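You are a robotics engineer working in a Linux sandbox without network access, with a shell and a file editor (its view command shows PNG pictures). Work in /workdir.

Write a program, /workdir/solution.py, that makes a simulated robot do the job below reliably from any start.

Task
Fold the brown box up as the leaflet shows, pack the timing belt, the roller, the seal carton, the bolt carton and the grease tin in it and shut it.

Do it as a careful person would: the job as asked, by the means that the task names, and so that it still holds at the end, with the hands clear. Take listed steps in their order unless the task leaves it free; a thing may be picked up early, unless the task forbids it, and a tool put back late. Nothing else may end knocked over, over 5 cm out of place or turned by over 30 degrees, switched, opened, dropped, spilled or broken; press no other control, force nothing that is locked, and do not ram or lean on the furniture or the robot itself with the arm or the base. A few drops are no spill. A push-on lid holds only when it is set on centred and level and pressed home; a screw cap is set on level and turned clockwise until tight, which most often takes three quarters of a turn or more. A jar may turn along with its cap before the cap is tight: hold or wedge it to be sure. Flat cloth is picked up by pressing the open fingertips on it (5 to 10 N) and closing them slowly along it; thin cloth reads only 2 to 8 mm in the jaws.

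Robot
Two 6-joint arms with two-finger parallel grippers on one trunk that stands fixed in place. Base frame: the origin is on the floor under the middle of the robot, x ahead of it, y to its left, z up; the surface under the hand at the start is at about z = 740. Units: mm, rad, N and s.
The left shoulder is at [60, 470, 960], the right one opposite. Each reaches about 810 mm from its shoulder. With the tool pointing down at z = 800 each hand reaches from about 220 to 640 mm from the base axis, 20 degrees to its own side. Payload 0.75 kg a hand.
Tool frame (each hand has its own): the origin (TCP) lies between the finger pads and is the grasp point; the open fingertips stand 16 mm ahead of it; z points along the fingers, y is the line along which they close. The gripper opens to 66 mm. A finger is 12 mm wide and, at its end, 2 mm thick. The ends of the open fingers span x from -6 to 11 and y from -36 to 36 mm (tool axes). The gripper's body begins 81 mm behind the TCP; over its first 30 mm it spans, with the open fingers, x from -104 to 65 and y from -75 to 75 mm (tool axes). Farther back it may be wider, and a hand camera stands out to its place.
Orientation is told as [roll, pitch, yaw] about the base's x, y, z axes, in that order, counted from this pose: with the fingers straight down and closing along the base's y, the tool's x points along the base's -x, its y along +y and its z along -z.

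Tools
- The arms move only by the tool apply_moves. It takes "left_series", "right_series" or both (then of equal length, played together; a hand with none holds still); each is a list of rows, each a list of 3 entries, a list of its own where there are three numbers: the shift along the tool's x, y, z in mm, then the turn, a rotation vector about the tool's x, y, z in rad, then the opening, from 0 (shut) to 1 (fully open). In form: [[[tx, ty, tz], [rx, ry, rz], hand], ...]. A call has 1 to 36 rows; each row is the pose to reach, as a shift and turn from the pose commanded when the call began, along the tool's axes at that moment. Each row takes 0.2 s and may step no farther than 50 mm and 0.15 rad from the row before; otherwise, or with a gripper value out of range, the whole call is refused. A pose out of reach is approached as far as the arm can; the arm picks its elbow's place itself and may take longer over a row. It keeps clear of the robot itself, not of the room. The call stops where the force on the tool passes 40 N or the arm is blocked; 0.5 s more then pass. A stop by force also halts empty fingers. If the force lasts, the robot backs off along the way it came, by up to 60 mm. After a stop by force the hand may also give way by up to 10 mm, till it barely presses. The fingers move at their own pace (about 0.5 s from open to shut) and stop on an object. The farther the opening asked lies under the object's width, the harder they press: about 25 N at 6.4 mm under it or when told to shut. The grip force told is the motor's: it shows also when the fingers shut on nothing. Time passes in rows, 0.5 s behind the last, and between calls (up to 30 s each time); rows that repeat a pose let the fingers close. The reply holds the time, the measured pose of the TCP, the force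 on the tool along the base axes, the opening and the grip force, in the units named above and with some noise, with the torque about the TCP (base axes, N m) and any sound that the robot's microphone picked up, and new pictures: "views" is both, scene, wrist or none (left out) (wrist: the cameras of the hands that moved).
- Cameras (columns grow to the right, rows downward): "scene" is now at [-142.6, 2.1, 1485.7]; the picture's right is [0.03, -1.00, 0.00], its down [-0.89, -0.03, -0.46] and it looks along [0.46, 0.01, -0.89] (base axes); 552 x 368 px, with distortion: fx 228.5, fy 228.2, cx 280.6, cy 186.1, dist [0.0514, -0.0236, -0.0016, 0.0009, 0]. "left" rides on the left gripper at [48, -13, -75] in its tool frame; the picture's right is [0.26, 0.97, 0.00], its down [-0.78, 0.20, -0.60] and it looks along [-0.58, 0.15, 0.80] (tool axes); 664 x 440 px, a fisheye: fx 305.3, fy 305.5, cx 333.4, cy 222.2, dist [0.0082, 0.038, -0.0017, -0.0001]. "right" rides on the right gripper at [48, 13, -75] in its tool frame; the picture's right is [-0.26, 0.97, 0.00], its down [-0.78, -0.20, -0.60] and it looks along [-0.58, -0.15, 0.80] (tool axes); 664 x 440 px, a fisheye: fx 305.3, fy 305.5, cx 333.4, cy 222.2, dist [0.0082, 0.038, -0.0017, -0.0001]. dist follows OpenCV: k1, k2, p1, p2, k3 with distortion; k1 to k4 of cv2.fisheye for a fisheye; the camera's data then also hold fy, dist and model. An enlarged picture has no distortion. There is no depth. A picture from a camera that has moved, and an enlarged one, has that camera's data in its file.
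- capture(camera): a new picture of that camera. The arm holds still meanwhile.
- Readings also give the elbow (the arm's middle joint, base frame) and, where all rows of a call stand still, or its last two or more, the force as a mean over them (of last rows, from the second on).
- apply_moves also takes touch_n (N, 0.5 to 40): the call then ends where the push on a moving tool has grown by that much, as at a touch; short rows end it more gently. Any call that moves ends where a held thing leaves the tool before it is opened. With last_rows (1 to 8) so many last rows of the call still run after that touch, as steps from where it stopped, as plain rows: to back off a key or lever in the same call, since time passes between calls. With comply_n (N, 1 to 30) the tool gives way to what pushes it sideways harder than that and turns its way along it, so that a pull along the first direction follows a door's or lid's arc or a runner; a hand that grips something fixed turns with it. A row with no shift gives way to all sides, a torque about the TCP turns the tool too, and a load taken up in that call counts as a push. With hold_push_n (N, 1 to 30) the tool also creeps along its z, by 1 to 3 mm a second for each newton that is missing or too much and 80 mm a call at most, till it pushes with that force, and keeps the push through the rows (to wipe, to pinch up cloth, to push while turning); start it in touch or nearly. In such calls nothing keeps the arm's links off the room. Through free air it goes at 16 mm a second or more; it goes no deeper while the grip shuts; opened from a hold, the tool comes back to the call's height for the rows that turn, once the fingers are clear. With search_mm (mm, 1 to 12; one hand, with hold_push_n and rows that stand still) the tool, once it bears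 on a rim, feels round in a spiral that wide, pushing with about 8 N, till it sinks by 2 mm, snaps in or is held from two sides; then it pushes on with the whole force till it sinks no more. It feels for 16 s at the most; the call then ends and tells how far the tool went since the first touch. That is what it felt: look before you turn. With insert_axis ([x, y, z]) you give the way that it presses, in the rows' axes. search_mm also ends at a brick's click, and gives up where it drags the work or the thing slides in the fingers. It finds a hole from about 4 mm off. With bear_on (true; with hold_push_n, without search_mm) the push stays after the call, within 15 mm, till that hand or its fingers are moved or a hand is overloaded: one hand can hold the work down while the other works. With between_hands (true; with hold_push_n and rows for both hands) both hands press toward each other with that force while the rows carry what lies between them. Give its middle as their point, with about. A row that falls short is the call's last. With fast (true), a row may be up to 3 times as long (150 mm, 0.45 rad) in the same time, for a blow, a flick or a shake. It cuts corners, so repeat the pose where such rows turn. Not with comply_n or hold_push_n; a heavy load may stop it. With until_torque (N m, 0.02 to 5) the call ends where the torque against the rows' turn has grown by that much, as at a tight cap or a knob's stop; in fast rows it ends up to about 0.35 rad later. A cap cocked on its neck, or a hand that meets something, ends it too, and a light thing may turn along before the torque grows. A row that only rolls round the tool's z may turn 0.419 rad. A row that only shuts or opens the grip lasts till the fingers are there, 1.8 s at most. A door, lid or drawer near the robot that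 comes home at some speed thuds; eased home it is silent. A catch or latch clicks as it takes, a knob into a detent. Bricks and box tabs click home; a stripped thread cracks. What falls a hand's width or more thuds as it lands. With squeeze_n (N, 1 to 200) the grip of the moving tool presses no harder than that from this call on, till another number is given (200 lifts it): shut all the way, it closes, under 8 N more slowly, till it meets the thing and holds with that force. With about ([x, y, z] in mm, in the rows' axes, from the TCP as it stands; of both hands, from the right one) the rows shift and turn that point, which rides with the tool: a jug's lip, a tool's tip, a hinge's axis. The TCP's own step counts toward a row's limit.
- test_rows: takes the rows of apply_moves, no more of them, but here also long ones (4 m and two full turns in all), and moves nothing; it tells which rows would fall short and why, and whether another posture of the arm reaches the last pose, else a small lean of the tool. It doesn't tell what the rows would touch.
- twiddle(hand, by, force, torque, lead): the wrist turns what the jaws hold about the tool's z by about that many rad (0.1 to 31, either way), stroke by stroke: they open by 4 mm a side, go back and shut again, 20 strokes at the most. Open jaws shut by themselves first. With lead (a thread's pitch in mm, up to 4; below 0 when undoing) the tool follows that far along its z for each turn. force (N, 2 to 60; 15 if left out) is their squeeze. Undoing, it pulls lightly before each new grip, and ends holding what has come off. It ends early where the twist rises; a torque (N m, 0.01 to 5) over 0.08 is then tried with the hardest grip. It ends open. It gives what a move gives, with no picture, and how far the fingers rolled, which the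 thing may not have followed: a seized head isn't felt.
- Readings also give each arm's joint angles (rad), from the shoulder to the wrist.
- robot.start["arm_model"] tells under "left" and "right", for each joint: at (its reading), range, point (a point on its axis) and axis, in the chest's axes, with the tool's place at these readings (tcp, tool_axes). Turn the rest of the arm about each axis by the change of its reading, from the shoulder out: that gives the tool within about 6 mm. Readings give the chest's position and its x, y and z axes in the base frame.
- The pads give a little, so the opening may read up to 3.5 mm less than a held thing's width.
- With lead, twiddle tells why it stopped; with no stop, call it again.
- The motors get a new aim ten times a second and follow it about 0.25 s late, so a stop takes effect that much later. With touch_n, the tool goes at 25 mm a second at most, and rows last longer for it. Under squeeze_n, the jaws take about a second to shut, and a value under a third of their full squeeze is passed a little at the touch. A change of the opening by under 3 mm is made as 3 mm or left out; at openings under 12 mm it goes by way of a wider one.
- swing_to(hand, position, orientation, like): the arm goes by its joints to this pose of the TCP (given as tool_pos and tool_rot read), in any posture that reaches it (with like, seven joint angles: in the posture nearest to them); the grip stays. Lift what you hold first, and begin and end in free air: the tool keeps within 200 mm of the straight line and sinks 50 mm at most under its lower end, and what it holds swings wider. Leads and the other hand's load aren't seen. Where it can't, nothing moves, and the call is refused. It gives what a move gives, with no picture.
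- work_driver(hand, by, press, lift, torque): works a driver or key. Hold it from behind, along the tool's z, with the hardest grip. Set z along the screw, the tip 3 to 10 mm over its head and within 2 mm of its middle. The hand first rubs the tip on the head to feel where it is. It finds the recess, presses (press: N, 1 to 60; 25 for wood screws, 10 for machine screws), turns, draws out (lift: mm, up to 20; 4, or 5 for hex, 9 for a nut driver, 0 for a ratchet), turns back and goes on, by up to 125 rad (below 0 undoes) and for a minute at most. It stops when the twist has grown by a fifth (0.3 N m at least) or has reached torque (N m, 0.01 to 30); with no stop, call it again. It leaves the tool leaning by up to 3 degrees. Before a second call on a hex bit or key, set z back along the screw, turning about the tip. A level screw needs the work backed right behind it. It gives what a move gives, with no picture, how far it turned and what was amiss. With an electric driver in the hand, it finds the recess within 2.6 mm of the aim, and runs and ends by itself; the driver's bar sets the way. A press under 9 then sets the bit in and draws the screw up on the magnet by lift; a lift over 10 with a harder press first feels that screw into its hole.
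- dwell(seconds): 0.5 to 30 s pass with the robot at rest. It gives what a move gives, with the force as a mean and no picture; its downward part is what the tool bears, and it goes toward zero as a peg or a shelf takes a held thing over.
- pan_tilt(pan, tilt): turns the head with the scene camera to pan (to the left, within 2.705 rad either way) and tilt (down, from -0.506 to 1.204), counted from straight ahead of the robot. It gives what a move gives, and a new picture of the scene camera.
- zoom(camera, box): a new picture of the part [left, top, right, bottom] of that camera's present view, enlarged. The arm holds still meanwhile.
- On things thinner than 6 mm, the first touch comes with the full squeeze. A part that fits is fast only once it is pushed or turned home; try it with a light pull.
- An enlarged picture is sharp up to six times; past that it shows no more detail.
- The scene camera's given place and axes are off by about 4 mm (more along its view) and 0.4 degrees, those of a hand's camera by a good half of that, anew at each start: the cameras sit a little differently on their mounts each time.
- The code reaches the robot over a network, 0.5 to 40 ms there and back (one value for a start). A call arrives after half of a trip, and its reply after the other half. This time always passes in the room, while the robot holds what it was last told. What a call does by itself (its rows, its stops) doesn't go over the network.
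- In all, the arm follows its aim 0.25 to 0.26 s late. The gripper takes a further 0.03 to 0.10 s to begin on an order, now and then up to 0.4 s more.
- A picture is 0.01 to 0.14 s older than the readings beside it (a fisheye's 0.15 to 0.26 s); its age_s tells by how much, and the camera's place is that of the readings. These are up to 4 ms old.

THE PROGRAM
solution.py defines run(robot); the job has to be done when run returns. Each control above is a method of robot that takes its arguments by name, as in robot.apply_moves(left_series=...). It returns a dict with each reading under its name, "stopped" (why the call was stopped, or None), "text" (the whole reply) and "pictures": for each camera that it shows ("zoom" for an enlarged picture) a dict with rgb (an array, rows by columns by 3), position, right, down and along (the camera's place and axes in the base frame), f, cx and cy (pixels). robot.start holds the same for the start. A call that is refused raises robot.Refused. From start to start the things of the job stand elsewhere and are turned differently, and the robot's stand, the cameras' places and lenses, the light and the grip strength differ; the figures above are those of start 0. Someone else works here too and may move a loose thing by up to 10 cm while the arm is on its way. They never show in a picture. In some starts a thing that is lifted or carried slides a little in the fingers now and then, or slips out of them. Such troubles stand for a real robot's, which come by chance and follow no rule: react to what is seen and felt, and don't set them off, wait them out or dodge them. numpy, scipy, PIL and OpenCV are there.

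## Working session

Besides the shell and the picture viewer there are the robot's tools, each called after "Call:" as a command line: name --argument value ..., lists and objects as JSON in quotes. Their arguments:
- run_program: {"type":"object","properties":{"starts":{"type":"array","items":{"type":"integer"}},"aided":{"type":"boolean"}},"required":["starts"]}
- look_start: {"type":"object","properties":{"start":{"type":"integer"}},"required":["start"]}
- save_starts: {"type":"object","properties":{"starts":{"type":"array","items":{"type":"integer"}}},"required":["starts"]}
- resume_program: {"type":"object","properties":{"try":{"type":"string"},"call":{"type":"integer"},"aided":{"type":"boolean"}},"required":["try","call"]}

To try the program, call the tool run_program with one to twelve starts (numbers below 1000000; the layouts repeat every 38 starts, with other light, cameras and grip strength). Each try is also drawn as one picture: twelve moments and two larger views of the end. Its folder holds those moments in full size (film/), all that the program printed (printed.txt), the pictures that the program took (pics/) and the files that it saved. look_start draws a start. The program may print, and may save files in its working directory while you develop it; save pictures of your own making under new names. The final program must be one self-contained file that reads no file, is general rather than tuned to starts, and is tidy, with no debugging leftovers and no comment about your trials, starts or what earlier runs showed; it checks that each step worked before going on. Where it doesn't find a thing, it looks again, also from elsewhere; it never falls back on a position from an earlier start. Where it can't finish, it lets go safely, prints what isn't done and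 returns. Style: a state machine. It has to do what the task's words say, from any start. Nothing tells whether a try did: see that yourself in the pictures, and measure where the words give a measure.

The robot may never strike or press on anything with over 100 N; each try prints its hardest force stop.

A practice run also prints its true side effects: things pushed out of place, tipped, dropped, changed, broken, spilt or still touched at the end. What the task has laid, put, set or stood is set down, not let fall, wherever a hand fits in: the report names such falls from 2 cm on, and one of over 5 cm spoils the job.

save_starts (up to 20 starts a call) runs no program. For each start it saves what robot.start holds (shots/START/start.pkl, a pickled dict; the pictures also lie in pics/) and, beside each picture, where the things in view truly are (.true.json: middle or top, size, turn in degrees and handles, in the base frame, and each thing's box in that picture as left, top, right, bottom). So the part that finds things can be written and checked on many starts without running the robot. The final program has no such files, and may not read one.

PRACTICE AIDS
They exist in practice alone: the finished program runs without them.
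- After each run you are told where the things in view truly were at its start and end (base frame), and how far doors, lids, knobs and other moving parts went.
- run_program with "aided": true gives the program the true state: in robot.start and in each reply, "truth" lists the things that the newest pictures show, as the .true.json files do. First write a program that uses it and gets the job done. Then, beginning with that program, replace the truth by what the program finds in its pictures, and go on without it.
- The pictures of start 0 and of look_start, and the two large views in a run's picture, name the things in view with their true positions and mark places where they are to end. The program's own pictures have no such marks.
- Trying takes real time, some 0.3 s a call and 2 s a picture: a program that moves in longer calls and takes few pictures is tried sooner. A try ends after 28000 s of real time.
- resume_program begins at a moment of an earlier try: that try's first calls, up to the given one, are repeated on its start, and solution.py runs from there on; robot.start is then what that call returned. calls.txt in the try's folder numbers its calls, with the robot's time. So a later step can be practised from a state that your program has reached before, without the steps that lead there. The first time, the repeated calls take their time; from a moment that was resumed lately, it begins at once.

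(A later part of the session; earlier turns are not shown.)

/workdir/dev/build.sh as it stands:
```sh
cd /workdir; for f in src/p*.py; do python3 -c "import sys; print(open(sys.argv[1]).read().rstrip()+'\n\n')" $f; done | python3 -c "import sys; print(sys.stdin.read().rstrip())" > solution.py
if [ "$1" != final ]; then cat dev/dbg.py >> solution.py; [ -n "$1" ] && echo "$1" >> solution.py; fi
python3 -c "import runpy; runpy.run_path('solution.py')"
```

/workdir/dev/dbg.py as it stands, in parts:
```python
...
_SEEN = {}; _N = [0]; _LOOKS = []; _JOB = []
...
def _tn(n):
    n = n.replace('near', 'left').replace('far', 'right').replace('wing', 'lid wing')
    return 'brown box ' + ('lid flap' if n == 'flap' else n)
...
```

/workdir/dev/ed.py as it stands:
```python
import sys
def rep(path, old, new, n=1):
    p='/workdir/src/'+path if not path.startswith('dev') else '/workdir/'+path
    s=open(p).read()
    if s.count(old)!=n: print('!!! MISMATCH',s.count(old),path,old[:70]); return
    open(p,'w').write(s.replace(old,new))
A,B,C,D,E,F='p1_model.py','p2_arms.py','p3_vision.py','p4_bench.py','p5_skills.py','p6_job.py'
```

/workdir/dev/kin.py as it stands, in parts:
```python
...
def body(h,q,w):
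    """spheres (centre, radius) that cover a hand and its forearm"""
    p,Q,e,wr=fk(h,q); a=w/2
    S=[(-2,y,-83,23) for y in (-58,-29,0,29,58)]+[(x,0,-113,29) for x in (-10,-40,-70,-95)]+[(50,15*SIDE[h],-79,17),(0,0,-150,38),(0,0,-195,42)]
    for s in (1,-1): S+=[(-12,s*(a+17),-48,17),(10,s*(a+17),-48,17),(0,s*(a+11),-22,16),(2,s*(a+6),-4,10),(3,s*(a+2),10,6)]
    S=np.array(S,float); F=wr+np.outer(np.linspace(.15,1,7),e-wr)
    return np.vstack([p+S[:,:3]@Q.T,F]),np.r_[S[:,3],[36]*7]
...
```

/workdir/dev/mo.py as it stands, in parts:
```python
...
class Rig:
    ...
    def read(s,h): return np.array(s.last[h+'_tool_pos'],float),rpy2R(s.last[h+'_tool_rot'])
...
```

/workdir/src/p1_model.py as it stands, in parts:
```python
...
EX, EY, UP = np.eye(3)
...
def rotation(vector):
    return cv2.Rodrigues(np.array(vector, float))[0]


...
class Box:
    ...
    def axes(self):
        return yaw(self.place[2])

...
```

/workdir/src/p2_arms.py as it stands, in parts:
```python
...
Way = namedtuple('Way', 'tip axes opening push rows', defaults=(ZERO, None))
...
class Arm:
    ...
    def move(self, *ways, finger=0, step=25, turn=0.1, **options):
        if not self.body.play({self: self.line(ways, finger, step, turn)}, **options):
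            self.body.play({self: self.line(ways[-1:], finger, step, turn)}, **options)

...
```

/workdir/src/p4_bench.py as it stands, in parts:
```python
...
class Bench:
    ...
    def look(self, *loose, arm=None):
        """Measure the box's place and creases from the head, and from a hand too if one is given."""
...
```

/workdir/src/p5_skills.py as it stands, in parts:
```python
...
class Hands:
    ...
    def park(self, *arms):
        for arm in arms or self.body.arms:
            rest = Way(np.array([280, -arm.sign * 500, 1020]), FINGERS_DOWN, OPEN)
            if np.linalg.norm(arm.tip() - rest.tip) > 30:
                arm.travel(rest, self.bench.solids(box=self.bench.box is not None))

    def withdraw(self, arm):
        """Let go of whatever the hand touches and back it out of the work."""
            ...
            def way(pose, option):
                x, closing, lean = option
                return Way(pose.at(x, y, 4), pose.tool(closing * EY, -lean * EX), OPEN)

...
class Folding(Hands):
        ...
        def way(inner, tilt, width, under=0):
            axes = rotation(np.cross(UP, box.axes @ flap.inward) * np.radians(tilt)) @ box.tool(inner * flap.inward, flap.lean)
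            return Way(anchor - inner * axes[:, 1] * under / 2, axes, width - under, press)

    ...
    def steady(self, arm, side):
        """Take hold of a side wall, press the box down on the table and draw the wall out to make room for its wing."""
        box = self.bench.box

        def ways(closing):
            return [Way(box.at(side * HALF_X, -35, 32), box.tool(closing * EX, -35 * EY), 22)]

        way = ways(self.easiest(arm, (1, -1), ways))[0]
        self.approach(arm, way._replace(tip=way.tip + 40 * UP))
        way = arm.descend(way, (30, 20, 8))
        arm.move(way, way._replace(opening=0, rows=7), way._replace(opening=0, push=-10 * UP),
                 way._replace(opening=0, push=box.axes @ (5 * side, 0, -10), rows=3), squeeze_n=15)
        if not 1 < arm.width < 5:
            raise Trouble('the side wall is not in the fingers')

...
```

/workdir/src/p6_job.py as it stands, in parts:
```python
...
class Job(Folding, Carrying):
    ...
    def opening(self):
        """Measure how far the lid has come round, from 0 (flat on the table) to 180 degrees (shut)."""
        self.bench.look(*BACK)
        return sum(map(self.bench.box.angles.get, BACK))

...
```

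```bash
cd /workdir && cat > /tmp/e.py <<'EOF'
exec(open('/workdir/dev/ed.py').read())
rep(E, '''        arm.move(way, way._replace(opening=0, rows=7), way._replace(opening=0, push=-10 * UP),
                 way._replace(opening=0, push=box.axes @ (5 * side, 0, -10), rows=3), squeeze_n=15)
''', '''        outward = Way(way.tip, rotation(0.1 * side * box.axes[:, 1]) @ way.axes, 0, box.axes @ (5 * side, 0, -12), 4)
        arm.move(way, way._replace(opening=0, rows=7), way._replace(opening=0, push=-12 * UP), outward, squeeze_n=15)
''')
EOF
python3 /tmp/e.py && cat > dev/x90.py <<'EOF'
def EXP(job):
    def fine():
        now = _JOB[0].body.robot.now
        return {n: _SEEN[_tn(n)]['now'] for n in ('far side', 'near side', 'far front ear', 'near front ear', 'front wall', 'wall top', 'inner wall', 'far back ear', 'near back ear')}
    job.park(); job.opening(); print(fine())
    for side in (1, -1, 1):
        job.steady(job.right, side); job.bench.look(); print('held', fine())
        job.withdraw(job.right); job.park(); job.bench.look(); print('free', fine())
EOF
sh dev/build.sh "MAX_FAIL=3;exec(open('/workdir/dev/x90.py').read())"
```

```text
(no output)
```

Call:
resume_program --try "121_start25" --call 822 --aided true

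```text
start 25: the program ran to its end; ended at 1587 s after 28 calls; force stops 0; side effects: none; picture: runs/123_start25/film.png
truly, at the start (base frame, mm): brown box middle [374.0, -213.0, 741.0], turned -7.0 degrees; timing belt middle [560.0, -484.0, 753.0], turned -148.0 degrees; brown box inside top [374.0, -211.0, 743.0], turned -7.0 degrees; roller middle [357.0, -438.0, 753.0], turned -145.0 degrees; seal carton middle [600.0, 130.0, 751.0], turned -18.0 degrees; bolt carton middle [432.0, 269.0, 752.0], turned 15.0 degrees; grease tin middle [294.0, 265.0, 752.0], turned -24.0 degrees; brown box lid middle [400.0, 12.0, 741.0], turned to 0.0 degrees (shut 90.0, open 0.0); brown box left lid wing middle [286.0, 29.0, 741.0], turned to 0.0 degrees (shut 90.0, open 0.0); brown box back wall middle [388.0, -98.0, 741.0], turned to -0.0 degrees (shut 90.0, open 0.0); brown box left back ear middle [263.0, -84.0, 741.0], turned to 0.0 degrees (shut 90.0, open 0.0); brown box lid flap middle [413.0, 117.0, 741.0], turned to 0.0 degrees (shut 90.0, open 0.0); brown box front wall middle [361.0, -328.0, 741.0], turned to -0.0 degrees (shut 90.0, open 0.0); brown box wall top middle [357.0, -355.0, 741.0], turned to -0.0 degrees (shut 90.0, open 0.0); brown box inner wall middle [354.0, -382.0, 741.0], turned to 0.0 degrees (shut 90.0, open 0.0); brown box right lid wing middle [516.0, 2.0, 741.0], turned to 0.0 degrees (shut 90.0, open 0.0)
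truly, at the end (base frame, mm): brown box middle [365.0, -14.0, 741.0], turned 0.0 degrees; timing belt middle [312.0, 0.0, 756.0], turned -89.0 degrees; brown box inside top [365.0, -13.0, 743.0], turned 0.0 degrees; roller middle [427.0, -43.0, 756.0], turned -55.0 degrees; seal carton middle [368.0, 23.0, 754.0], turned 0.0 degrees; bolt carton middle [369.0, -49.0, 755.0], turned 91.0 degrees; grease tin middle [428.0, 25.0, 755.0], turned 155.0 degrees; brown box lid flap middle [365.0, 310.0, 757.0], turned to 52.4 degrees (shut 90.0, open 0.0); scrap tray middle [475.0, 610.0, 753.0], turned -90.0 degrees; vice jaw middle [233.0, -880.0, 950.0], slid to -0.0 (shut 0.0, open 80.0); brown box left lid wing middle [267.0, 215.0, 760.0], turned to 88.7 degrees (shut 90.0, open 0.0); vice screw bar middle [158.0, -880.0, 926.0], turned to -0.0 degrees (shut 0.0, open 200.0); brown box lid middle [365.0, 212.0, 741.0], turned to -0.0 degrees (shut 90.0, open 0.0); brown box right lid wing middle [463.0, 215.0, 760.0], turned to 87.8 degrees (shut 90.0, open 0.0)
truly, parts that move: brown box lid turns from 90 (shut) to 0 (open) degrees: 0 at the start, 0 to 0 on the way, -0 at the end; brown box left lid wing turns from 90 (shut) to 0 (open) degrees: 0 at the start, 0 to 88.7 on the way, 88.7 at the end; brown box back wall turns from 90 (shut) to 0 (open) degrees: -0 at the start, -0 to -0 on the way, 0 at the end; brown box left back ear turns from 90 (shut) to 0 (open) degrees: 0 at the start, 0 to 86.8 on the way, 86.8 at the end; brown box lid flap turns from 90 (shut) to 0 (open) degrees: 0 at the start, 0 to 52.4 on the way, 52.4 at the end; brown box front wall turns from 90 (shut) to 0 (open) degrees: -0 at the start, -0 to 89.4 on the way, 89.4 at the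 end; brown box wall top turns from 90 (shut) to 0 (open) degrees: -0 at the start, -0 to 92 on the way, 91.7 at the end; brown box inner wall turns from 90 (shut) to 0 (open) degrees: 0 at the start, 0 to 87.4 on the way, 87.4 at the end
```

```bash
cd /workdir && cut -c1-260 runs/123_start25/printed.txt | grep -v "^ *$" | head -50; grep "steady:144[67]" runs/123_start25/moves.txt | cut -c1-200
```

```text
restored /workdir/runs/121_start25/st_1522.2_284.pkl 1522.2
  look0[823] s q=0.99 at [377.4 -19.8  -0. ] err [ 7.  -8.6 -1.1] bw=1/0 l=-1/-0
{'far side': 91.3, 'near side': 91.4, 'far front ear': 89.6, 'near front ear': 89.6, 'front wall': 89.4, 'wall top': 92.0, 'inner wall': 87.2, 'far back ear': 86.9, 'near back ear': 86.8}
  steady[828] w=2.7 fw=89 wt=92 iw=87 fs=89 ffe=90 fbe=87 ns=91 nbe=87
  look1[829] s q=0.99 at [376.8 -20.   -0.1] err [ 7.2 -8.6 -1. ]
held {'far side': 89.3, 'near side': 91.4, 'far front ear': 89.6, 'near front ear': 89.6, 'front wall': 89.4, 'wall top': 91.9, 'inner wall': 87.3, 'far back ear': 86.9, 'near back ear': 86.8}
  look2[832] s q=0.99 at [377.3 -20.4  -0.2] err [ 7.5 -8.8 -1. ]
free {'far side': 89.3, 'near side': 91.4, 'far front ear': 89.6, 'near front ear': 89.6, 'front wall': 89.4, 'wall top': 91.9, 'inner wall': 87.3, 'far back ear': 86.9, 'near back ear': 86.8}
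  steady[837] w=2.7 fw=89 wt=92 iw=87 fs=89 ffe=90 fbe=87 ns=89 nbe=87
  look3[838] s q=0.99 at [374.8 -21.6  -0.2] err [ 7.2 -8.6 -1. ]
held {'far side': 89.3, 'near side': 89.2, 'far front ear': 89.6, 'near front ear': 89.6, 'front wall': 89.4, 'wall top': 91.7, 'inner wall': 87.4, 'far back ear': 86.9, 'near back ear': 86.8}
  look4[841] s q=0.99 at [370.5 -21.7  -1. ] err [ 7.1 -8.5 -1.1]
free {'far side': 89.3, 'near side': 89.4, 'far front ear': 89.6, 'near front ear': 89.6, 'front wall': 89.4, 'wall top': 91.7, 'inner wall': 87.4, 'far back ear': 86.9, 'near back ear': 86.8}
  steady[846] w=2.9 fw=89 wt=92 iw=87 fs=89 ffe=90 fbe=87 ns=89 nbe=87
  look5[847] s q=0.99 at [370.3 -21.7  -1. ] err [ 7.1 -8.5 -1. ]
held {'far side': 89.2, 'near side': 89.4, 'far front ear': 89.6, 'near front ear': 89.6, 'front wall': 89.4, 'wall top': 91.7, 'inner wall': 87.4, 'far back ear': 86.9, 'near back ear': 86.8}
  look6[850] s q=0.99 at [372.1 -23.   -1. ] err [ 7.3 -8.8 -1. ]
free {'far side': 89.3, 'near side': 89.4, 'far front ear': 89.6, 'near front ear': 89.6, 'front wall': 89.4, 'wall top': 91.7, 'inner wall': 87.4, 'far back ear': 86.9, 'near back ear': 86.8}
final flap=52 fwg=88 nw=89
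828 steady:1447 EXP:7 | r* at [480. -60.  31.] err [ 0.4  3.7 -1.8] push [  5.  -0. -12.] F [-5.  0. 10.] w 2.7/0 g 16 # fw=89 wt=92 iw=87 fs=89 ffe=90 fbe=87 ns=91 nbe=87
837 steady:1447 EXP:7 | r* at [273. -57.  30.] err [ 0.9 -1.   0.4] push [ -5.   0. -12.] F [6. 1. 5.] w 2.7/0 g 17 # fw=89 wt=92 iw=87 fs=89 ffe=90 fbe=87 ns=89 nbe=87
846 steady:1447 EXP:7 | r* at [471. -61.  35.] err [ 2.1  1.7 -3.8] push [  5.  -0. -12.] F [-6. -1. 12.] w 2.9/0 g 17 # fw=89 wt=92 iw=87 fs=89 ffe=90 fbe=87 ns=89 nbe=87
```

```bash
cd /workdir && grep -n "NOTE\|Failed" runs/121_start*/printed.txt | grep -v "click" | cut -c1-250
```

```text
runs/121_start13/printed.txt:20:   NOTE[122] stopped in row 11 (right hand): the held thing left the tool pinch:1263 raise_flap:1324 side:1879
runs/121_start13/printed.txt:26:   NOTE[171] stopped in row 10 (right hand): the force on the tool passed its limit at 40 N drag:1194 bring:1850 prepare:1858
runs/121_start13/printed.txt:27:Failed to raise the near side: a move was stopped: stopped in row 10 (right hand): the force on the tool passed its limit at 40 N (the readings are from after the stop); the commanded pose is now the measured one.
runs/121_start13/printed.txt:32:   NOTE[203] stopped in row 12 (right hand): the held thing left the tool pinch:1263 raise_flap:1324 side:1879
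runs/121_start13/printed.txt:104:   NOTE[712] stopped in row 3 (right hand): the held thing left the tool shift:496 carry:1681 pack:1969
runs/121_start13/printed.txt:105:Failed to pack the timing belt: a part slipped out of the fingers.
runs/121_start13/printed.txt:132:   NOTE[793] stopped in row 7 (left hand): the held thing left the tool travel:508 set_down:1666 carry:1682
runs/121_start13/printed.txt:133:Failed to pack the bolt carton: a part slipped out of the fingers.
runs/121_start17/printed.txt:87:   NOTE[608] stopped in row 2 (left hand): the force on the tool passed its limit at 42 N pinch:1263 raise_flap:1324 wing:1944
runs/121_start17/printed.txt:88:Failed to raise the near wing: a move was stopped: stopped in row 2 (left hand): the force on the tool passed its limit at 42 N (the readings are from after the stop); the commanded pose is now the measured one.
runs/121_start17/printed.txt:95:   NOTE[652] stopped in row 4 (left hand): the force on the tool passed its limit at 47 N pinch:1255 raise_flap:1324 wing:1944
runs/121_start17/printed.txt:96:Failed to raise the near wing: a move was stopped: stopped in row 4 (left hand): the force on the tool passed its limit at 47 N (the readings are from after the stop); the commanded pose is now the measured one.
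runs/121_start17/printed.txt:100:   NOTE[673] stopped in row 3 (left hand): the force on the tool passed its limit at 40 N pinch:1263 raise_flap:1324 wing:1944
runs/121_start17/printed.txt:101:Failed to raise the near wing: a move was stopped: stopped in row 3 (left hand): the force on the tool passed its limit at 40 N (the readings are from after the stop); the commanded pose is now the measured one.
runs/121_start17/printed.txt:113:   NOTE[777] stopped in row 3 (left hand): the force on the tool passed its limit at 40 N pinch:1263 raise_flap:1324 wing:1944
runs/121_start17/printed.txt:114:Failed to raise the near wing: a move was stopped: stopped in row 3 (left hand): the force on the tool passed its limit at 40 N (the readings are from after the stop); the commanded pose is now the measured one.
runs/121_start22/printed.txt:22:   NOTE[126] stopped in row 11 (right hand): the held thing left the tool pinch:1263 raise_flap:1324 side:1879
runs/121_start22/printed.txt:31:   NOTE[193] stopped in row 12 (right hand): the held thing left the tool pinch:1263 raise_flap:1324 side:1879
runs/121_start22/printed.txt:74:   NOTE[507] stopped in row 11 (left hand): the held thing left the tool pinch:1263 raise_flap:1324 wing:1944
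runs/121_start23/printed.txt:12:Failed to raise the far side: the timing belt is not in the fingers.
runs/121_start23/printed.txt:112:   NOTE[716] stopped in row 4 (right hand): the held thing left the tool travel:508 set_down:1666 carry:1682
runs/121_start23/printed.txt:113:Failed to pack the roller: a part slipped out of the fingers.
runs/121_start23/printed.txt:119:   NOTE[731] stopped in row 8 (right hand): the held thing left the tool travel:508 set_down:1666 carry:1682
runs/121_start23/printed.txt:120:Failed to pack the roller: a part slipped out of the fingers.
runs/121_start24/printed.txt:16:Failed to raise the far side: the seal carton is not in the fingers.
runs/121_start25/printed.txt:32:Failed to raise the near side: the seal carton is not in the fingers.
runs/121_start25/printed.txt:64:   NOTE[434] stopped in row 10 (right hand): the held thing left the tool pinch:1263 inner_wall:1905
runs/121_start25/printed.txt:69:   NOTE[451] stopped in row 15 (left hand): the force on the tool passed its limit at 40 N drag:1194 bring:1850 prepare:1858
runs/121_start25/printed.txt:70:Failed to lock the front wall: a move was stopped: stopped in row 15 (left hand): the force on the tool passed its limit at 40 N (the readings are from after the stop); the commanded pose is now the measured one.
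runs/121_start8/printed.txt:77:   NOTE[568] stopped in row 12 (left hand): the held thing left the tool pinch:1263 raise_flap:1324 wing:1944
runs/121_start8/printed.txt:85:   NOTE[639] stopped in row 11 (left hand): the held thing left the tool pinch:1263 raise_flap:1326 flap:1951
runs/121_start8/printed.txt:108:Failed to pack the roller: the roller is not in the fingers.
runs/121_start9/printed.txt:12:Failed to raise the far side: the roller is not in the fingers.
runs/121_start9/printed.txt:143:   NOTE[866] stopped in row 1 (left hand): the held thing left the tool travel:508 set_down:1666 carry:1682
runs/121_start9/printed.txt:144:Failed to pack the bolt carton: a part slipped out of the fingers.
```

```bash
cd /workdir && cat dev/mv.sh; sh dev/mv.sh 121_start17 556 640 | cut -c1-230
```

```text
# mv.sh run first last [pattern to drop]
awk -v a=$2 -v b=$3 '$1>=a && $1<=b' /workdir/runs/$1/moves.txt | grep -v -E "${4:-travel|wait}" | sed -E 's/\| [lr]  at [^|]*//; s/\. / /g; s/\.\]/]/g; s/ +/ /g; s/ [a-z_]+:[0-9]+ \|/ |/' | cut -c1-200
561 approach:1108 drag:1174 | r* at [415 -75 14] err [1.6 2.5 3.1] push [0 0 0] F [ 0 -0 2] w 65.9/66 g 0 # fw=89 wt=94 iw=86 fs=91 ffe=90 fbe=86 ns=90 nfe=90 nbe=90
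563 approach:1108 drag:1174 | l* at [393 184 14] err [4.2 0.1 1.8] push [0 0 0] F [0 0 1] w 65.9/66 g 0 # fw=89 wt=94 iw=86 fs=91 ffe=90 fwg=87 nfe=90
564 drag:1175 bring:1850 | l* at [393 184 4] err [-0.7 2.8 -1.8] push [ 0 0 -12] F [-3 1 16] w 65.4/66 g 0 | r* at [415 -75 4] err [-1.1 -0.3 -0.4] push [ 0 0 -12] F [-2 -1 17] w 65.9/66 g 0 # fw=89 w
565 drag:1194 bring:1850 | l* at [400 175 2] err [3.3 3.1 0.1] push [ 2 -2 -7] F [-6 6 11] w 65.2/66 g 0 | r* at [400 -85 4] err [-0.2 -0.8 0.2] push [ -9 -5 -20] F [ 8 4 13] w 65.9/66 g 0 # fw=89 wt=
566 drag:1200 bring:1850 | l* at [403 178 72] err [ 2.8 0 -1.7] push [0 0 0] F [-1 0 -2] w 65.9/66 g 0 | r* at [399 -86 74] err [-1 1.1 -1.4] push [0 0 0] F [ 0 0 -2] w 65.9/66 g 0 # fw=89 wt=94 iw=86
571 approach:1108 drag:1174 | r* at [407 -83 14] err [1.3 3.1 2.3] push [0 0 0] F [1 0 0] w 65.9/66 g 0 # fw=89 wt=94 iw=86 fs=91 ffe=90 fbe=86 ns=90 nfe=90 nbe=90
573 approach:1108 drag:1174 | l* at [401 177 14] err [ 3 -0 -1.1] push [0 0 0] F [1 0 2] w 65.9/66 g 0 # fw=89 wt=94 iw=86 fs=91 ffe=90 fwg=87 nfe=90
574 drag:1175 bring:1850 | l* at [401 177 4] err [-0.7 2 -2 ] push [ 0 0 -12] F [-2 2 15] w 65.4/66 g 0 | r* at [407 -83 4] err [-1.5 -0.4 -0.4] push [ 0 0 -12] F [-1 -2 18] w 65.9/66 g 0 # fw=89 wt=9
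575 drag:1194 bring:1850 | l* at [400 175 2] err [1.7 2.4 0.1] push [ 1 -1 -7] F [-6 4 15] w 64.8/66 g 0 | r* at [400 -85 4] err [ 0.1 -0.5 0 ] push [-10 -2 -20] F [12 3 14] w 65.9/66 g 0 # fw=89 wt=9
576 drag:1194 bring:1850 | l* at [400 175 2] err [1.6 2.2 0.1] push [ 1 -1 -7] F [-4 4 13] w 64.8/66 g 0 | r* at [400 -85 4] err [-0.7 -0.7 0.1] push [-12 -2 -20] F [12 2 15] w 65.9/66 g 0 # fw=89 wt=
577 drag:1200 bring:1850 | l* at [401 177 72] err [ 1.6 0.1 -1.7] push [0 0 0] F [ 1 -1 -2] w 65.9/66 g 0 | r* at [399 -86 74] err [-0.2 1.7 -0.5] push [0 0 0] F [ 1 0 -2] w 65.9/66 g 0 # fw=89 wt=94 
583 approach:1108 hold:1138 | r* at [402 105 17] err [1.3 0.3 0.1] push [0 0 0] F [-2 -5 1] w 20.2/20 g 0 # fs=91 fbe=86 fwg=87 ns=90 nbe=90
584 bear:527 hold:1139 | r* at [402 105 7] err [ 0.5 0.9 -0.5] push [ 0 0 -14] F [-4 -8 18] w 20.2/20 g 0 # fs=91 fbe=86 fwg=87 ns=90 nbe=90
585 bear:529 hold:1139 | r* at [402 105 7] err [ 0.7 1.2 -0.4] push [ 0 0 -20] F [-4 -7 23] w 20.2/20 g 0 # fs=91 fbe=86 fwg=87 ns=90 nbe=90
590 approach:1108 pinch:1246 | l* at [286 214 13] err [4.9 0.2 0.8] push [0 0 0] F [ 1 -0 1] w 58.0/58 g 0 
591 pinch:1248 raise_flap:1324 | l* at [286 214 4] err [ 0.5 4.7 -4.7] push [ 0 0 -10] F [-1 0 5] w 57.8/58 g 0 
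592 pinch:1248 raise_flap:1324 | l* at [286 214 5] err [ 1 4.3 -1.6] push [ 0 0 -10] F [-6 6 16] w 57.0/58 g 0 
593 pinch:1253 raise_flap:1324 | l* at [290 214 1] err [-4.4 2.6 -0.8] push [ 0 0 -10] F [-7 4 9] w 52.9/51 g 5 
594 pinch:1255 raise_flap:1324 | l* at [292 214 1] err [-6.6 2.9 -1.4] push [ 10 0 -20] F [-20 7 29] w 51.8/41 g 13 
595 pinch:1263 raise_flap:1324 | l* at [299 214 19] err [ 3.5 1.3 -2 ] push [ 10 0 -20] F [-11 -1 15] w 37.8/37 g 0 
596 pinch:1265 raise_flap:1324 | l* at [291 214 26] err [ 4.5 1.1 -0.8] push [ 0 0 -12] F [ 2 -1 5] w 65.2/66 g 0 
597 pinch:1267 raise_flap:1324 | l* at [284 214 66] err [ 3.5 1 -0.1] push [0 0 0] F [ 0 -1 -2] w 65.9/66 g 0 
603 approach:1108 pinch:1246 | l* at [288 215 13] err [3.5 1.8 0.2] push [0 0 0] F [1 0 1] w 58.0/58 g 0 
604 pinch:1248 raise_flap:1324 | l* at [288 215 4] err [-0.2 5 -4 ] push [ 0 0 -10] F [-1 2 9] w 57.7/58 g 0 
605 pinch:1248 raise_flap:1324 | l* at [287 215 5] err [ 0.3 4.4 -0.8] push [ 0 0 -10] F [-7 8 19] w 56.8/58 g 0 
606 pinch:1253 raise_flap:1324 | l* at [291 215 1] err [-5.5 3.4 -0.8] push [ 0 0 -10] F [-8 9 13] w 53.1/51 g 6 
607 pinch:1255 raise_flap:1324 | l* at [293 215 1] err [-7.4 3.9 -1.1] push [ 13 0 -20] F [-24 10 30] w 53.1/41 g 16 
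608 pinch:1263 raise_flap:1324 | l* at [301 215 19] err [-14.2 2.1 -17.4] push [ 13 0 -20] F [-1 1 7] w 56.1/37 g 0 # fs=91 fbe=86 fwg=87 ns=90 nbe=90
609 withdraw:1131 | r* at [405 45 90] err [-0.4 -1.1 1.3] push [0 0 0] F [ 4 4 -2] w 32.2/32 g 0 # wt=93 fs=91 fbe=86 ns=90 nbe=90
610 withdraw:1131 | l* at [278 240 90] err [0.3 0.4 2.2] push [0 0 0] F [ 2 -2 -2] w 65.5/66 g 0 # wt=93 fs=91 fbe=86 ns=90 nbe=90
616 approach:1108 drag:1174 | r* at [409 -81 14] err [-2.3 1.3 5.7] push [0 0 0] F [-0 2 1] w 65.9/66 g 0 # fw=89 wt=93 iw=86 fs=91 ffe=90 fbe=86 ns=90 nfe=90 nbe=90
618 approach:1108 drag:1174 | l* at [406 179 14] err [-0.8 3.1 -1.1] push [0 0 0] F [ 1 -0 1] w 65.5/66 g 0 # fw=89 wt=93 iw=86 ffe=90 fwg=87 ns=90 nfe=90
619 drag:1175 bring:1850 | l* at [406 179 4] err [-3.3 5.3 -2 ] push [ 0 0 -12] F [-5 4 20] w 65.1/66 g 0 | r* at [409 -81 4] err [-4.7 -2.2 -0.4] push [ 0 0 -12] F [-1 -3 14] w 65.2/66 g 0 # fw=89 wt
620 drag:1194 bring:1850 | l* at [400 175 2] err [0.2 4.8 0.3] push [ -4 -2 -11] F [4 2 8] w 65.9/66 g 2 | r* at [400 -85 4] err [-3.3 -3.1 -0 ] push [ -7 -3 -16] F [ 7 4 10] w 65.9/66 g 0 # fw=89 wt=
621 drag:1194 bring:1850 | l* at [399 175 2] err [-0.2 4.7 0.3] push [ -5 -2 -11] F [6 2 8] w 65.9/66 g 1 | r* at [400 -85 4] err [-3.7 -3.3 -0 ] push [ -8 -4 -16] F [ 7 3 10] w 65.9/66 g 0 # fw=89 wt
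622 drag:1200 bring:1850 | l* at [399 180 72] err [-1.9 3.2 -1.2] push [0 0 0] F [ 0 0 -2] w 65.5/66 g 0 | r* at [396 -88 74] err [-1.5 0.4 1.5] push [0 0 0] F [ 1 1 -2] w 65.9/66 g 0 # fw=89 wt=93 iw
628 approach:1108 hold:1138 | r* at [403 105 17] err [-3.2 0.3 3.3] push [0 0 0] F [-4 -4 2] w 20.4/20 g 0 # fs=91 fbe=86 fwg=87 ns=90 nbe=90
629 bear:527 hold:1139 | r* at [403 105 7] err [-3.3 0.4 -0.6] push [ 0 0 -14] F [-5 -8 17] w 20.2/20 g 0 # fs=91 fbe=86 fwg=87 ns=90 nbe=90
630 bear:529 hold:1139 | r* at [403 105 7] err [-3.2 0.3 -0.6] push [ 0 0 -21] F [-2 -4 22] w 20.2/20 g 0 # fs=91 fbe=86 fwg=87 ns=90 nbe=90
635 approach:1108 pinch:1246 | l* at [289 215 13] err [ 0.7 2 -1.5] push [0 0 0] F [ 0 -1 1] w 58.5/58 g 0 
636 pinch:1248 raise_flap:1324 | l* at [289 215 4] err [-4.8 4.7 -4.1] push [ 0 0 -10] F [-0 1 8] w 58.7/58 g 0 
637 pinch:1248 raise_flap:1324 | l* at [289 215 5] err [-4 3.9 -0.9] push [ 0 0 -10] F [-8 7 22] w 57.1/58 g 0 
638 pinch:1253 raise_flap:1324 | l* at [293 215 1] err [-7.2 3.4 -0.8] push [ 0 0 -10] F [-8 4 12] w 52.4/51 g 4 
639 pinch:1255 raise_flap:1324 | l* at [295 215 2] err [-8.9 3.8 -1.3] push [ 10 0 -20] F [-19 4 23] w 52.2/41 g 13 
640 pinch:1263 raise_flap:1324 | l* at [302 215 19] err [-2.9 1.9 -2.1] push [ 10 0 -20] F [-11 -0 18] w 37.1/37 g 0 
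```

```bash
cd /workdir && sed -n 76,125p runs/121_start17/printed.txt | cut -c1-200; sh dev/mv.sh 121_start17 640 800 "travel|wait|drag|hold|withdraw" | cut -c1-150
```

```text
  look46[522] l q=0.99 at [406.1 -57.4   1.8] err [3.5 6.  1.6] fwg=19/20
  look47[534] l q=0.99 at [408.6 -54.8   3.4] err [4.4 6.8 2.1] fwg=30/32
  look48[553] l q=0.99 at [411.9 -52.1   5. ] err [5.3 7.1 3. ] fwg=89/87
== raise the near wing @call 556 t=1055
  look49[559] s q=0.99 at [412.5 -50.3   4.8] err [5.5 7.9 3. ]
  drag[566] [399.5 -60.    0. ]
  look50[569] s q=0.99 at [406.6 -58.2   1.4] err [2.2 4.4 0.9]
  drag[577] [399.5 -60.    0. ]
  look51[580] s q=0.99 at [403.7 -59.1   0.6] err [1.7 4.1 1. ]
  look52[588] l q=0.99 at [405.3 -56.4   0.7] err [2.5 6.  0.9] nw=1/0
  look53[600] l q=0.99 at [406.  -56.1   0.5] err [2.8 6.1 1.1] nw=0/2
   NOTE[608] stopped in row 2 (left hand): the force on the tool passed its limit at 42 N pinch:1263 raise_flap:1324 wing:1944
Failed to raise the near wing: a move was stopped: stopped in row 2 (left hand): the force on the tool passed its limit at 42 N (the readings are from after the stop); the commanded pose is now the me
== raise the near wing @call 613 t=1194
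  look54[614] s q=0.99 at [408.8 -56.2   0.7] err [3.2 6.2 1.4]
  drag[622] [399.5 -60.    0. ]
  look55[625] s q=0.99 at [403.4 -59.1   0.1] err [1.2 5.1 1.4]
  look56[633] l q=0.99 at [405.1 -57.    0. ] err [2.7 5.8 1.1] nw=2/1
  look57[645] l q=0.99 at [405.4 -56.4  -0.1] err [2.8 6.2 1. ] nw=-1/1
   NOTE[652] stopped in row 4 (left hand): the force on the tool passed its limit at 47 N pinch:1255 raise_flap:1324 wing:1944
Failed to raise the near wing: a move was stopped: stopped in row 4 (left hand): the force on the tool passed its limit at 47 N (the readings are from after the stop); the commanded pose is now the me
== raise the near wing @call 657 t=1296
  look58[658] s q=0.99 at [404.6 -56.6   0.1] err [2.2 6.  1. ]
  look59[666] l q=0.99 at [406.2 -54.8   0.2] err [3.  6.  1.2] nw=1/1
   NOTE[673] stopped in row 3 (left hand): the force on the tool passed its limit at 40 N pinch:1263 raise_flap:1324 wing:1944
Failed to raise the near wing: a move was stopped: stopped in row 3 (left hand): the force on the tool passed its limit at 40 N (the readings are from after the stop); the commanded pose is now the me
== raise the near wing @call 678 t=1346
  look60[679] s q=0.99 at [407.8 -55.6  -0.6] err [2.8 6.4 1.2]
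  drag[686] [399.5 -60.    0. ]
  look61[689] s q=0.99 at [401.9 -60.7   0.1] err [0.7 4.7 1.8]
  look62[697] l q=0.99 at [402.9 -59.4   0.1] err [2.3 5.6 1. ] nw=1/1
  look63[709] l q=0.99 at [403.2 -58.8   0. ] err [2.6 6.2 0.9] nw=0/2
  look64[722] l q=0.99 at [403.4 -59.    0. ] err [2.4 5.8 0.9] nw=2/2
  look65[734] l q=0.99 at [403.6 -58.9  -0.3] err [2.4 5.9 0.7] nw=0/2
  look66[746] l q=0.99 at [403.8 -58.7  -0.3] err [2.6 5.9 0.9] nw=0/2
  look67[758] l q=0.99 at [403.7 -59.2  -0.3] err [2.5 5.6 1. ] nw=2/2
  look68[770] l q=0.99 at [403.6 -59.3  -0.7] err [2.2 5.9 0.9] nw=0/2
   NOTE[777] stopped in row 3 (left hand): the force on the tool passed its limit at 40 N pinch:1263 raise_flap:1324 wing:1944
Failed to raise the near wing: a move was stopped: stopped in row 3 (left hand): the force on the tool passed its limit at 40 N (the readings are from after the stop); the commanded pose is now the me
== raise the near wing @call 782 t=1555
  look69[783] s q=0.99 at [405.7 -61.1  -1.5] err [2.5 5.7 0.8]
  look70[791] l q=0.99 at [407.  -59.8  -1.5] err [2.8 5.6 0.9] nw=2/1
  look71[803] l q=0.99 at [407.2 -59.3  -1.7] err [2.8 6.1 0.9] nw=20/21
  look72[815] l q=0.99 at [407.2 -59.6  -2. ] err [2.8 5.8 1. ] nw=40/40
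  look73[834] l q=0.99 at [407.2 -59.9  -1.9] err [2.8 5.5 1.1] nw=95/92
== raise the flap @call 837 t=1654
  look74[840] s q=0.99 at [407.1 -59.3  -1.9] err [2.7 6.1 1.1]
  drag[847] [399. -60.   0.]
  look75[850] s q=0.99 at [399.5 -59.8   0.4] err [-0.1  5.6  2.1]
  look76[858] l q=0.98 at [399.9 -59.2   0.3] err [2.1 5.4 1.1] flap=-1/0
640 pinch:1263 raise_flap:1324 | l* at [302 215 19] err [-2.9 1.9 -2.1] push [ 10 0 -20] F [-11 -0 18] w 37.1/37 g 0 
641 pinch:1265 raise_flap:1324 | l* at [294 215 26] err [-0.6 1.1 -0.5] push [ 0 0 -12] F [ 3 -0 8] w 64.7/66 g 0 
642 pinch:1267 raise_flap:1324 | l* at [287 215 66] err [-0.5 1.2 -0.5] push [0 0 0] F [-1 -0 -2] w 65.9/66 g 0 
648 approach:1108 pinch:1246 | l* at [290 216 13] err [ 0.4 1.7 -0 ] push [0 0 0] F [ 0 -1 1] w 58.0/58 g 0 
649 pinch:1248 raise_flap:1324 | l* at [290 216 4] err [-3.1 4.4 -3.6] push [ 0 0 -10] F [0 1 7] w 58.0/58 g 0 
650 pinch:1248 raise_flap:1324 | l* at [290 216 5] err [-2.5 4 -0.2] push [ 0 0 -10] F [-6 8 20] w 56.8/58 g 0 
651 pinch:1253 raise_flap:1324 | l* at [293 216 1] err [-7.9 4.7 1.4] push [ 0 0 -10] F [-10 11 26] w 52.4/51 g 4 
652 pinch:1255 raise_flap:1324 | l* at [295 216 1] err [-10.8 4.9 1 ] push [ 13 -0 -20] F [ 1 -0 0] w 52.6/41 g 0 # fs=91 fbe=86 fwg=87 ns=90 nbe=90
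668 approach:1108 pinch:1246 | l* at [289 217 13] err [ 1.1 0.3 -0.9] push [0 0 0] F [ 1 -1 2] w 57.8/58 g 0 
669 pinch:1248 raise_flap:1324 | l* at [289 217 4] err [-3.5 4.5 -4.4] push [ 0 0 -10] F [0 0 6] w 58.0/58 g 0 
670 pinch:1248 raise_flap:1324 | l* at [289 217 5] err [-2.8 3.9 -1.4] push [ 0 0 -10] F [-9 8 21] w 56.6/58 g 0 
671 pinch:1253 raise_flap:1324 | l* at [293 217 1] err [-7.6 2.6 -0.7] push [ 0 0 -10] F [-8 5 9] w 52.2/51 g 4 
672 pinch:1255 raise_flap:1324 | l* at [295 217 1] err [-9.3 2.9 -1.3] push [ 10 0 -20] F [-21 9 27] w 51.9/41 g 13 
673 pinch:1263 raise_flap:1324 | l* at [302 217 19] err [-13.5 1.9 -17.1] push [ 10 0 -20] F [ 1 -0 5] w 47.0/37 g 0 # fs=91 fbe=86 fwg=87 ns=90 nbe=9
699 approach:1108 pinch:1246 | l* at [287 212 13] err [-3.6 1.6 -0.7] push [0 0 0] F [ 0 -1 2] w 58.0/58 g 0 
700 pinch:1248 raise_flap:1324 | l* at [287 212 4] err [-7.1 4.8 -4.4] push [ 0 0 -10] F [-0 2 8] w 57.8/58 g 0 
701 pinch:1248 raise_flap:1324 | l* at [287 212 5] err [-6.3 4.2 -1.1] push [ 0 0 -10] F [-7 7 21] w 56.8/58 g 0 
702 pinch:1253 raise_flap:1324 | l* at [290 212 1] err [-6.8 2.9 -0.6] push [ 0 0 -10] F [-2 1 2] w 51.2/51 g 0 
703 pinch:1255 raise_flap:1324 | l* at [292 212 1] err [-7.5 3.2 -1.4] push [ 10 0 -20] F [-15 5 24] w 50.7/41 g 15 
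704 pinch:1263 raise_flap:1324 | l* at [300 212 19] err [-2.1 1.3 -2.2] push [ 10 0 -20] F [-9 -1 16] w 36.4/37 g 0 
705 pinch:1265 raise_flap:1324 | l* at [291 212 26] err [-2.6 0.8 -0.5] push [ 0 0 -12] F [ 4 -1 9] w 64.8/66 g 0 
706 pinch:1267 raise_flap:1324 | l* at [285 212 66] err [-2.6 -0.9 -1 ] push [0 0 0] F [-1 -0 -3] w 65.9/66 g 0 
712 approach:1108 pinch:1246 | l* at [287 213 13] err [-2.9 0.2 -0.1] push [0 0 0] F [ 1 -0 1] w 58.0/58 g 0 
713 pinch:1248 raise_flap:1324 | l* at [287 213 4] err [-6.5 4.3 -4 ] push [ 0 0 -10] F [-0 2 9] w 57.8/58 g 0 
714 pinch:1248 raise_flap:1324 | l* at [287 213 5] err [-5.5 3.7 -0.8] push [ 0 0 -10] F [-8 9 22] w 56.7/58 g 0 
715 pinch:1253 raise_flap:1324 | l* at [291 213 1] err [-6.6 2.4 -0.2] push [ 0 0 -10] F [-3 3 4] w 50.8/51 g 0 
716 pinch:1255 raise_flap:1324 | l* at [293 213 2] err [-8.1 2.7 -0.7] push [ 13 0 -20] F [-18 7 24] w 50.7/41 g 15 
717 pinch:1263 raise_flap:1324 | l* at [300 213 19] err [ 2.8 2 -1.8] push [ 13 0 -20] F [-9 -0 15] w 36.7/37 g 0 
718 pinch:1265 raise_flap:1324 | l* at [292 213 26] err [ 2.3 2 -0 ] push [ 0 0 -12] F [ 6 -3 5] w 65.2/66 g 0 
719 pinch:1267 raise_flap:1324 | l* at [285 213 66] err [-4 -1.7 -0.4] push [0 0 0] F [ 0 -0 -3] w 65.7/66 g 0 
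724 approach:1108 pinch:1246 | l* at [287 213 13] err [-4.5 1.1 -0.5] push [0 0 0] F [ 0 -0 2] w 57.5/58 g 0 
725 pinch:1248 raise_flap:1324 | l* at [287 213 4] err [-7.1 4.4 -5.2] push [ 0 0 -10] F [-0 -0 6] w 57.5/58 g 0 
726 pinch:1248 raise_flap:1324 | l* at [287 213 5] err [-6.6 4.2 -1.4] push [ 0 0 -10] F [-6 6 17] w 56.6/58 g 0 
727 pinch:1253 raise_flap:1324 | l* at [291 213 1] err [-6.8 3.8 -1.5] push [ 0 0 -10] F [-5 2 4] w 51.0/51 g 2 
728 pinch:1255 raise_flap:1324 | l* at [293 213 1] err [-8.5 4 -2 ] push [ 13 0 -20] F [-19 3 19] w 50.8/41 g 15 
729 pinch:1263 raise_flap:1324 | l* at [301 213 19] err [ 3.7 4.3 -3 ] push [ 13 0 -20] F [-9 -1 14] w 36.4/37 g 0 
730 pinch:1265 raise_flap:1324 | l* at [292 213 26] err [ 2.7 3.7 -1.2] push [ 0 0 -12] F [ 7 -2 6] w 65.5/66 g 0 
731 pinch:1267 raise_flap:1324 | l* at [285 213 66] err [-3.9 0 0.2] push [0 0 0] F [ 0 0 -2] w 65.9/66 g 0 
736 approach:1108 pinch:1246 | l* at [289 214 13] err [-3.3 1.1 0.2] push [0 0 0] F [-0 -2 2] w 58.0/58 g 0 
737 pinch:1248 raise_flap:1324 | l* at [289 214 4] err [-7.4 5.5 -4.2] push [ 0 0 -10] F [-0 -0 5] w 58.0/58 g 0 
738 pinch:1248 raise_flap:1324 | l* at [289 214 5] err [-6.6 4.4 -1 ] push [ 0 0 -10] F [-7 8 20] w 56.6/58 g 0 
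739 pinch:1253 raise_flap:1324 | l* at [293 214 1] err [-7.5 3.3 -0.8] push [ 0 0 -10] F [-4 2 6] w 51.9/51 g 2 
740 pinch:1255 raise_flap:1324 | l* at [295 214 2] err [-9.8 3.6 -1.3] push [ 10 -0 -20] F [-17 5 25] w 51.0/41 g 12 
741 pinch:1263 raise_flap:1324 | l* at [302 214 19] err [-4.4 1.7 -2 ] push [ 10 -0 -20] F [-10 0 17] w 37.2/37 g 0 
742 pinch:1265 raise_flap:1324 | l* at [294 214 26] err [-3.5 0.6 -0.3] push [ 0 0 -12] F [ 4 -1 7] w 65.1/66 g 0 
743 pinch:1267 raise_flap:1324 | l* at [287 214 66] err [-4 0.3 1.2] push [0 0 0] F [-0 -0 -3] w 65.9/66 g 0 
748 approach:1108 pinch:1246 | l* at [289 214 13] err [-4.6 0.1 0.8] push [0 0 0] F [ 0 -1 1] w 58.0/58 g 0 
749 pinch:1248 raise_flap:1324 | l* at [289 214 4] err [-8.4 3.3 -3.8] push [ 0 0 -10] F [-2 2 10] w 57.7/58 g 0 
750 pinch:1248 raise_flap:1324 | l* at [289 214 5] err [-7.7 2.8 -0.4] push [ 0 0 -10] F [-8 8 22] w 56.6/58 g 0 
751 pinch:1253 raise_flap:1324 | l* at [293 214 1] err [-8.4 3 -0.4] push [ 0 0 -10] F [-8 7 13] w 51.0/51 g 0 
752 pinch:1255 raise_flap:1324 | l* at [295 214 2] err [-10.5 3.2 -0.5] push [ 13 -0 -20] F [-23 11 27] w 50.8/41 g 15 
753 pinch:1263 raise_flap:1324 | l* at [303 214 19] err [ 1.4 2.5 -2.3] push [ 13 -0 -20] F [-9 -0 15] w 35.7/37 g 0 
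754 pinch:1265 raise_flap:1324 | l* at [294 214 26] err [ 1.1 1.8 -0.3] push [ 0 0 -12] F [ 6 -2 6] w 65.1/66 g 0 
755 pinch:1267 raise_flap:1324 | l* at [288 214 66] err [-3.5 1.6 -0 ] push [0 0 0] F [ 1 0 -2] w 65.7/66 g 0 
760 approach:1108 pinch:1246 | l* at [289 213 13] err [-3.5 1.4 0.3] push [0 0 0] F [-0 -0 1] w 57.5/58 g 0 
761 pinch:1248 raise_flap:1324 | l* at [289 213 4] err [-7.3 6.5 -5.1] push [ 0 0 -10] F [-1 -0 4] w 57.5/58 g 0 
762 pinch:1248 raise_flap:1324 | l* at [289 213 5] err [-6.7 5.5 -1.9] push [ 0 0 -10] F [-7 8 18] w 56.6/58 g 0 
763 pinch:1253 raise_flap:1324 | l* at [293 213 1] err [-8.5 4.4 -1.4] push [ 0 0 -10] F [-5 2 4] w 51.4/51 g 2 
764 pinch:1255 raise_flap:1324 | l* at [295 213 2] err [-10.2 4.7 -1.7] push [ 13 -0 -20] F [-20 6 23] w 51.5/41 g 16 
765 pinch:1263 raise_flap:1324 | l* at [303 213 19] err [ 1 3.7 -3 ] push [ 13 -0 -20] F [-10 1 14] w 36.7/37 g 0 
766 pinch:1265 raise_flap:1324 | l* at [294 213 26] err [ 0.8 3.1 -1.3] push [ 0 0 -12] F [ 5 -2 5] w 65.0/66 g 0 
767 pinch:1267 raise_flap:1324 | l* at [287 213 66] err [-2.4 1 -0.7] push [0 0 0] F [-0 0 -4] w 65.7/66 g 0 
772 approach:1108 pinch:1246 | l* at [291 214 13] err [-3.5 0.6 0.4] push [0 0 0] F [-0 -0 1] w 57.5/58 g 0 
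773 pinch:1248 raise_flap:1324 | l* at [291 214 4] err [-7.2 4.8 -4.2] push [ 0 0 -10] F [-1 1 8] w 57.5/58 g 0 
774 pinch:1248 raise_flap:1324 | l* at [291 214 5] err [-6.6 4 -1 ] push [ 0 0 -10] F [-8 7 20] w 56.3/58 g 0 
775 pinch:1253 raise_flap:1324 | l* at [295 214 1] err [-9.6 3.7 -0.6] push [ 0 0 -10] F [-6 4 10] w 52.4/51 g 3 
776 pinch:1255 raise_flap:1324 | l* at [297 214 2] err [-11.3 4 -1.3] push [ 10 -0 -20] F [-20 6 28] w 52.2/41 g 13 
777 pinch:1263 raise_flap:1324 | l* at [304 214 19] err [-17.7 3.1 -16.6] push [ 10 -0 -20] F [-1 2 7] w 51.8/37 g 0 # fs=91 fbe=86 fwg=87 ns=90 nbe=9
793 approach:1108 pinch:1246 | l* at [298 215 13] err [-2 2 -0.5] push [0 0 0] F [ 1 -1 1] w 58.1/58 g 0 
794 pinch:1248 raise_flap:1324 | l* at [298 215 4] err [-4.8 4 -1.3] push [ 0 0 -10] F [-4 5 22] w 58.4/58 g 1 
795 pinch:1248 raise_flap:1324 | l* at [298 215 5] err [-4.6 3 -1.4] push [ 0 0 -10] F [-5 6 16] w 57.3/58 g 0 
796 pinch:1253 raise_flap:1324 | l* at [302 215 2] err [-5.2 1.9 -0.4] push [ 0 0 -10] F [-2 3 11] w 51.2/51 g 1 
797 pinch:1255 raise_flap:1324 | l* at [304 215 3] err [-2.9 2.5 -0.9] push [ 10 -0 -20] F [-11 2 23] w 44.1/41 g 7 
798 pinch:1263 raise_flap:1324 | l* at [312 215 19] err [-5.8 1 -1.8] push [ 10 -0 -20] F [-14 2 16] w 37.7/37 g 2 
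799 pinch:1265 raise_flap:1324 | l* at [303 215 26] err [-1.5 0.3 -0.9] push [ 0 0 -12] F [ 1 -1 8] w 64.5/66 g 0 
800 pinch:1267 raise_flap:1324 | l* at [297 215 66] err [-1.3 -1.1 -1 ] push [0 0 0] F [ 2 -1 -3] w 65.8/66 g 0 
```

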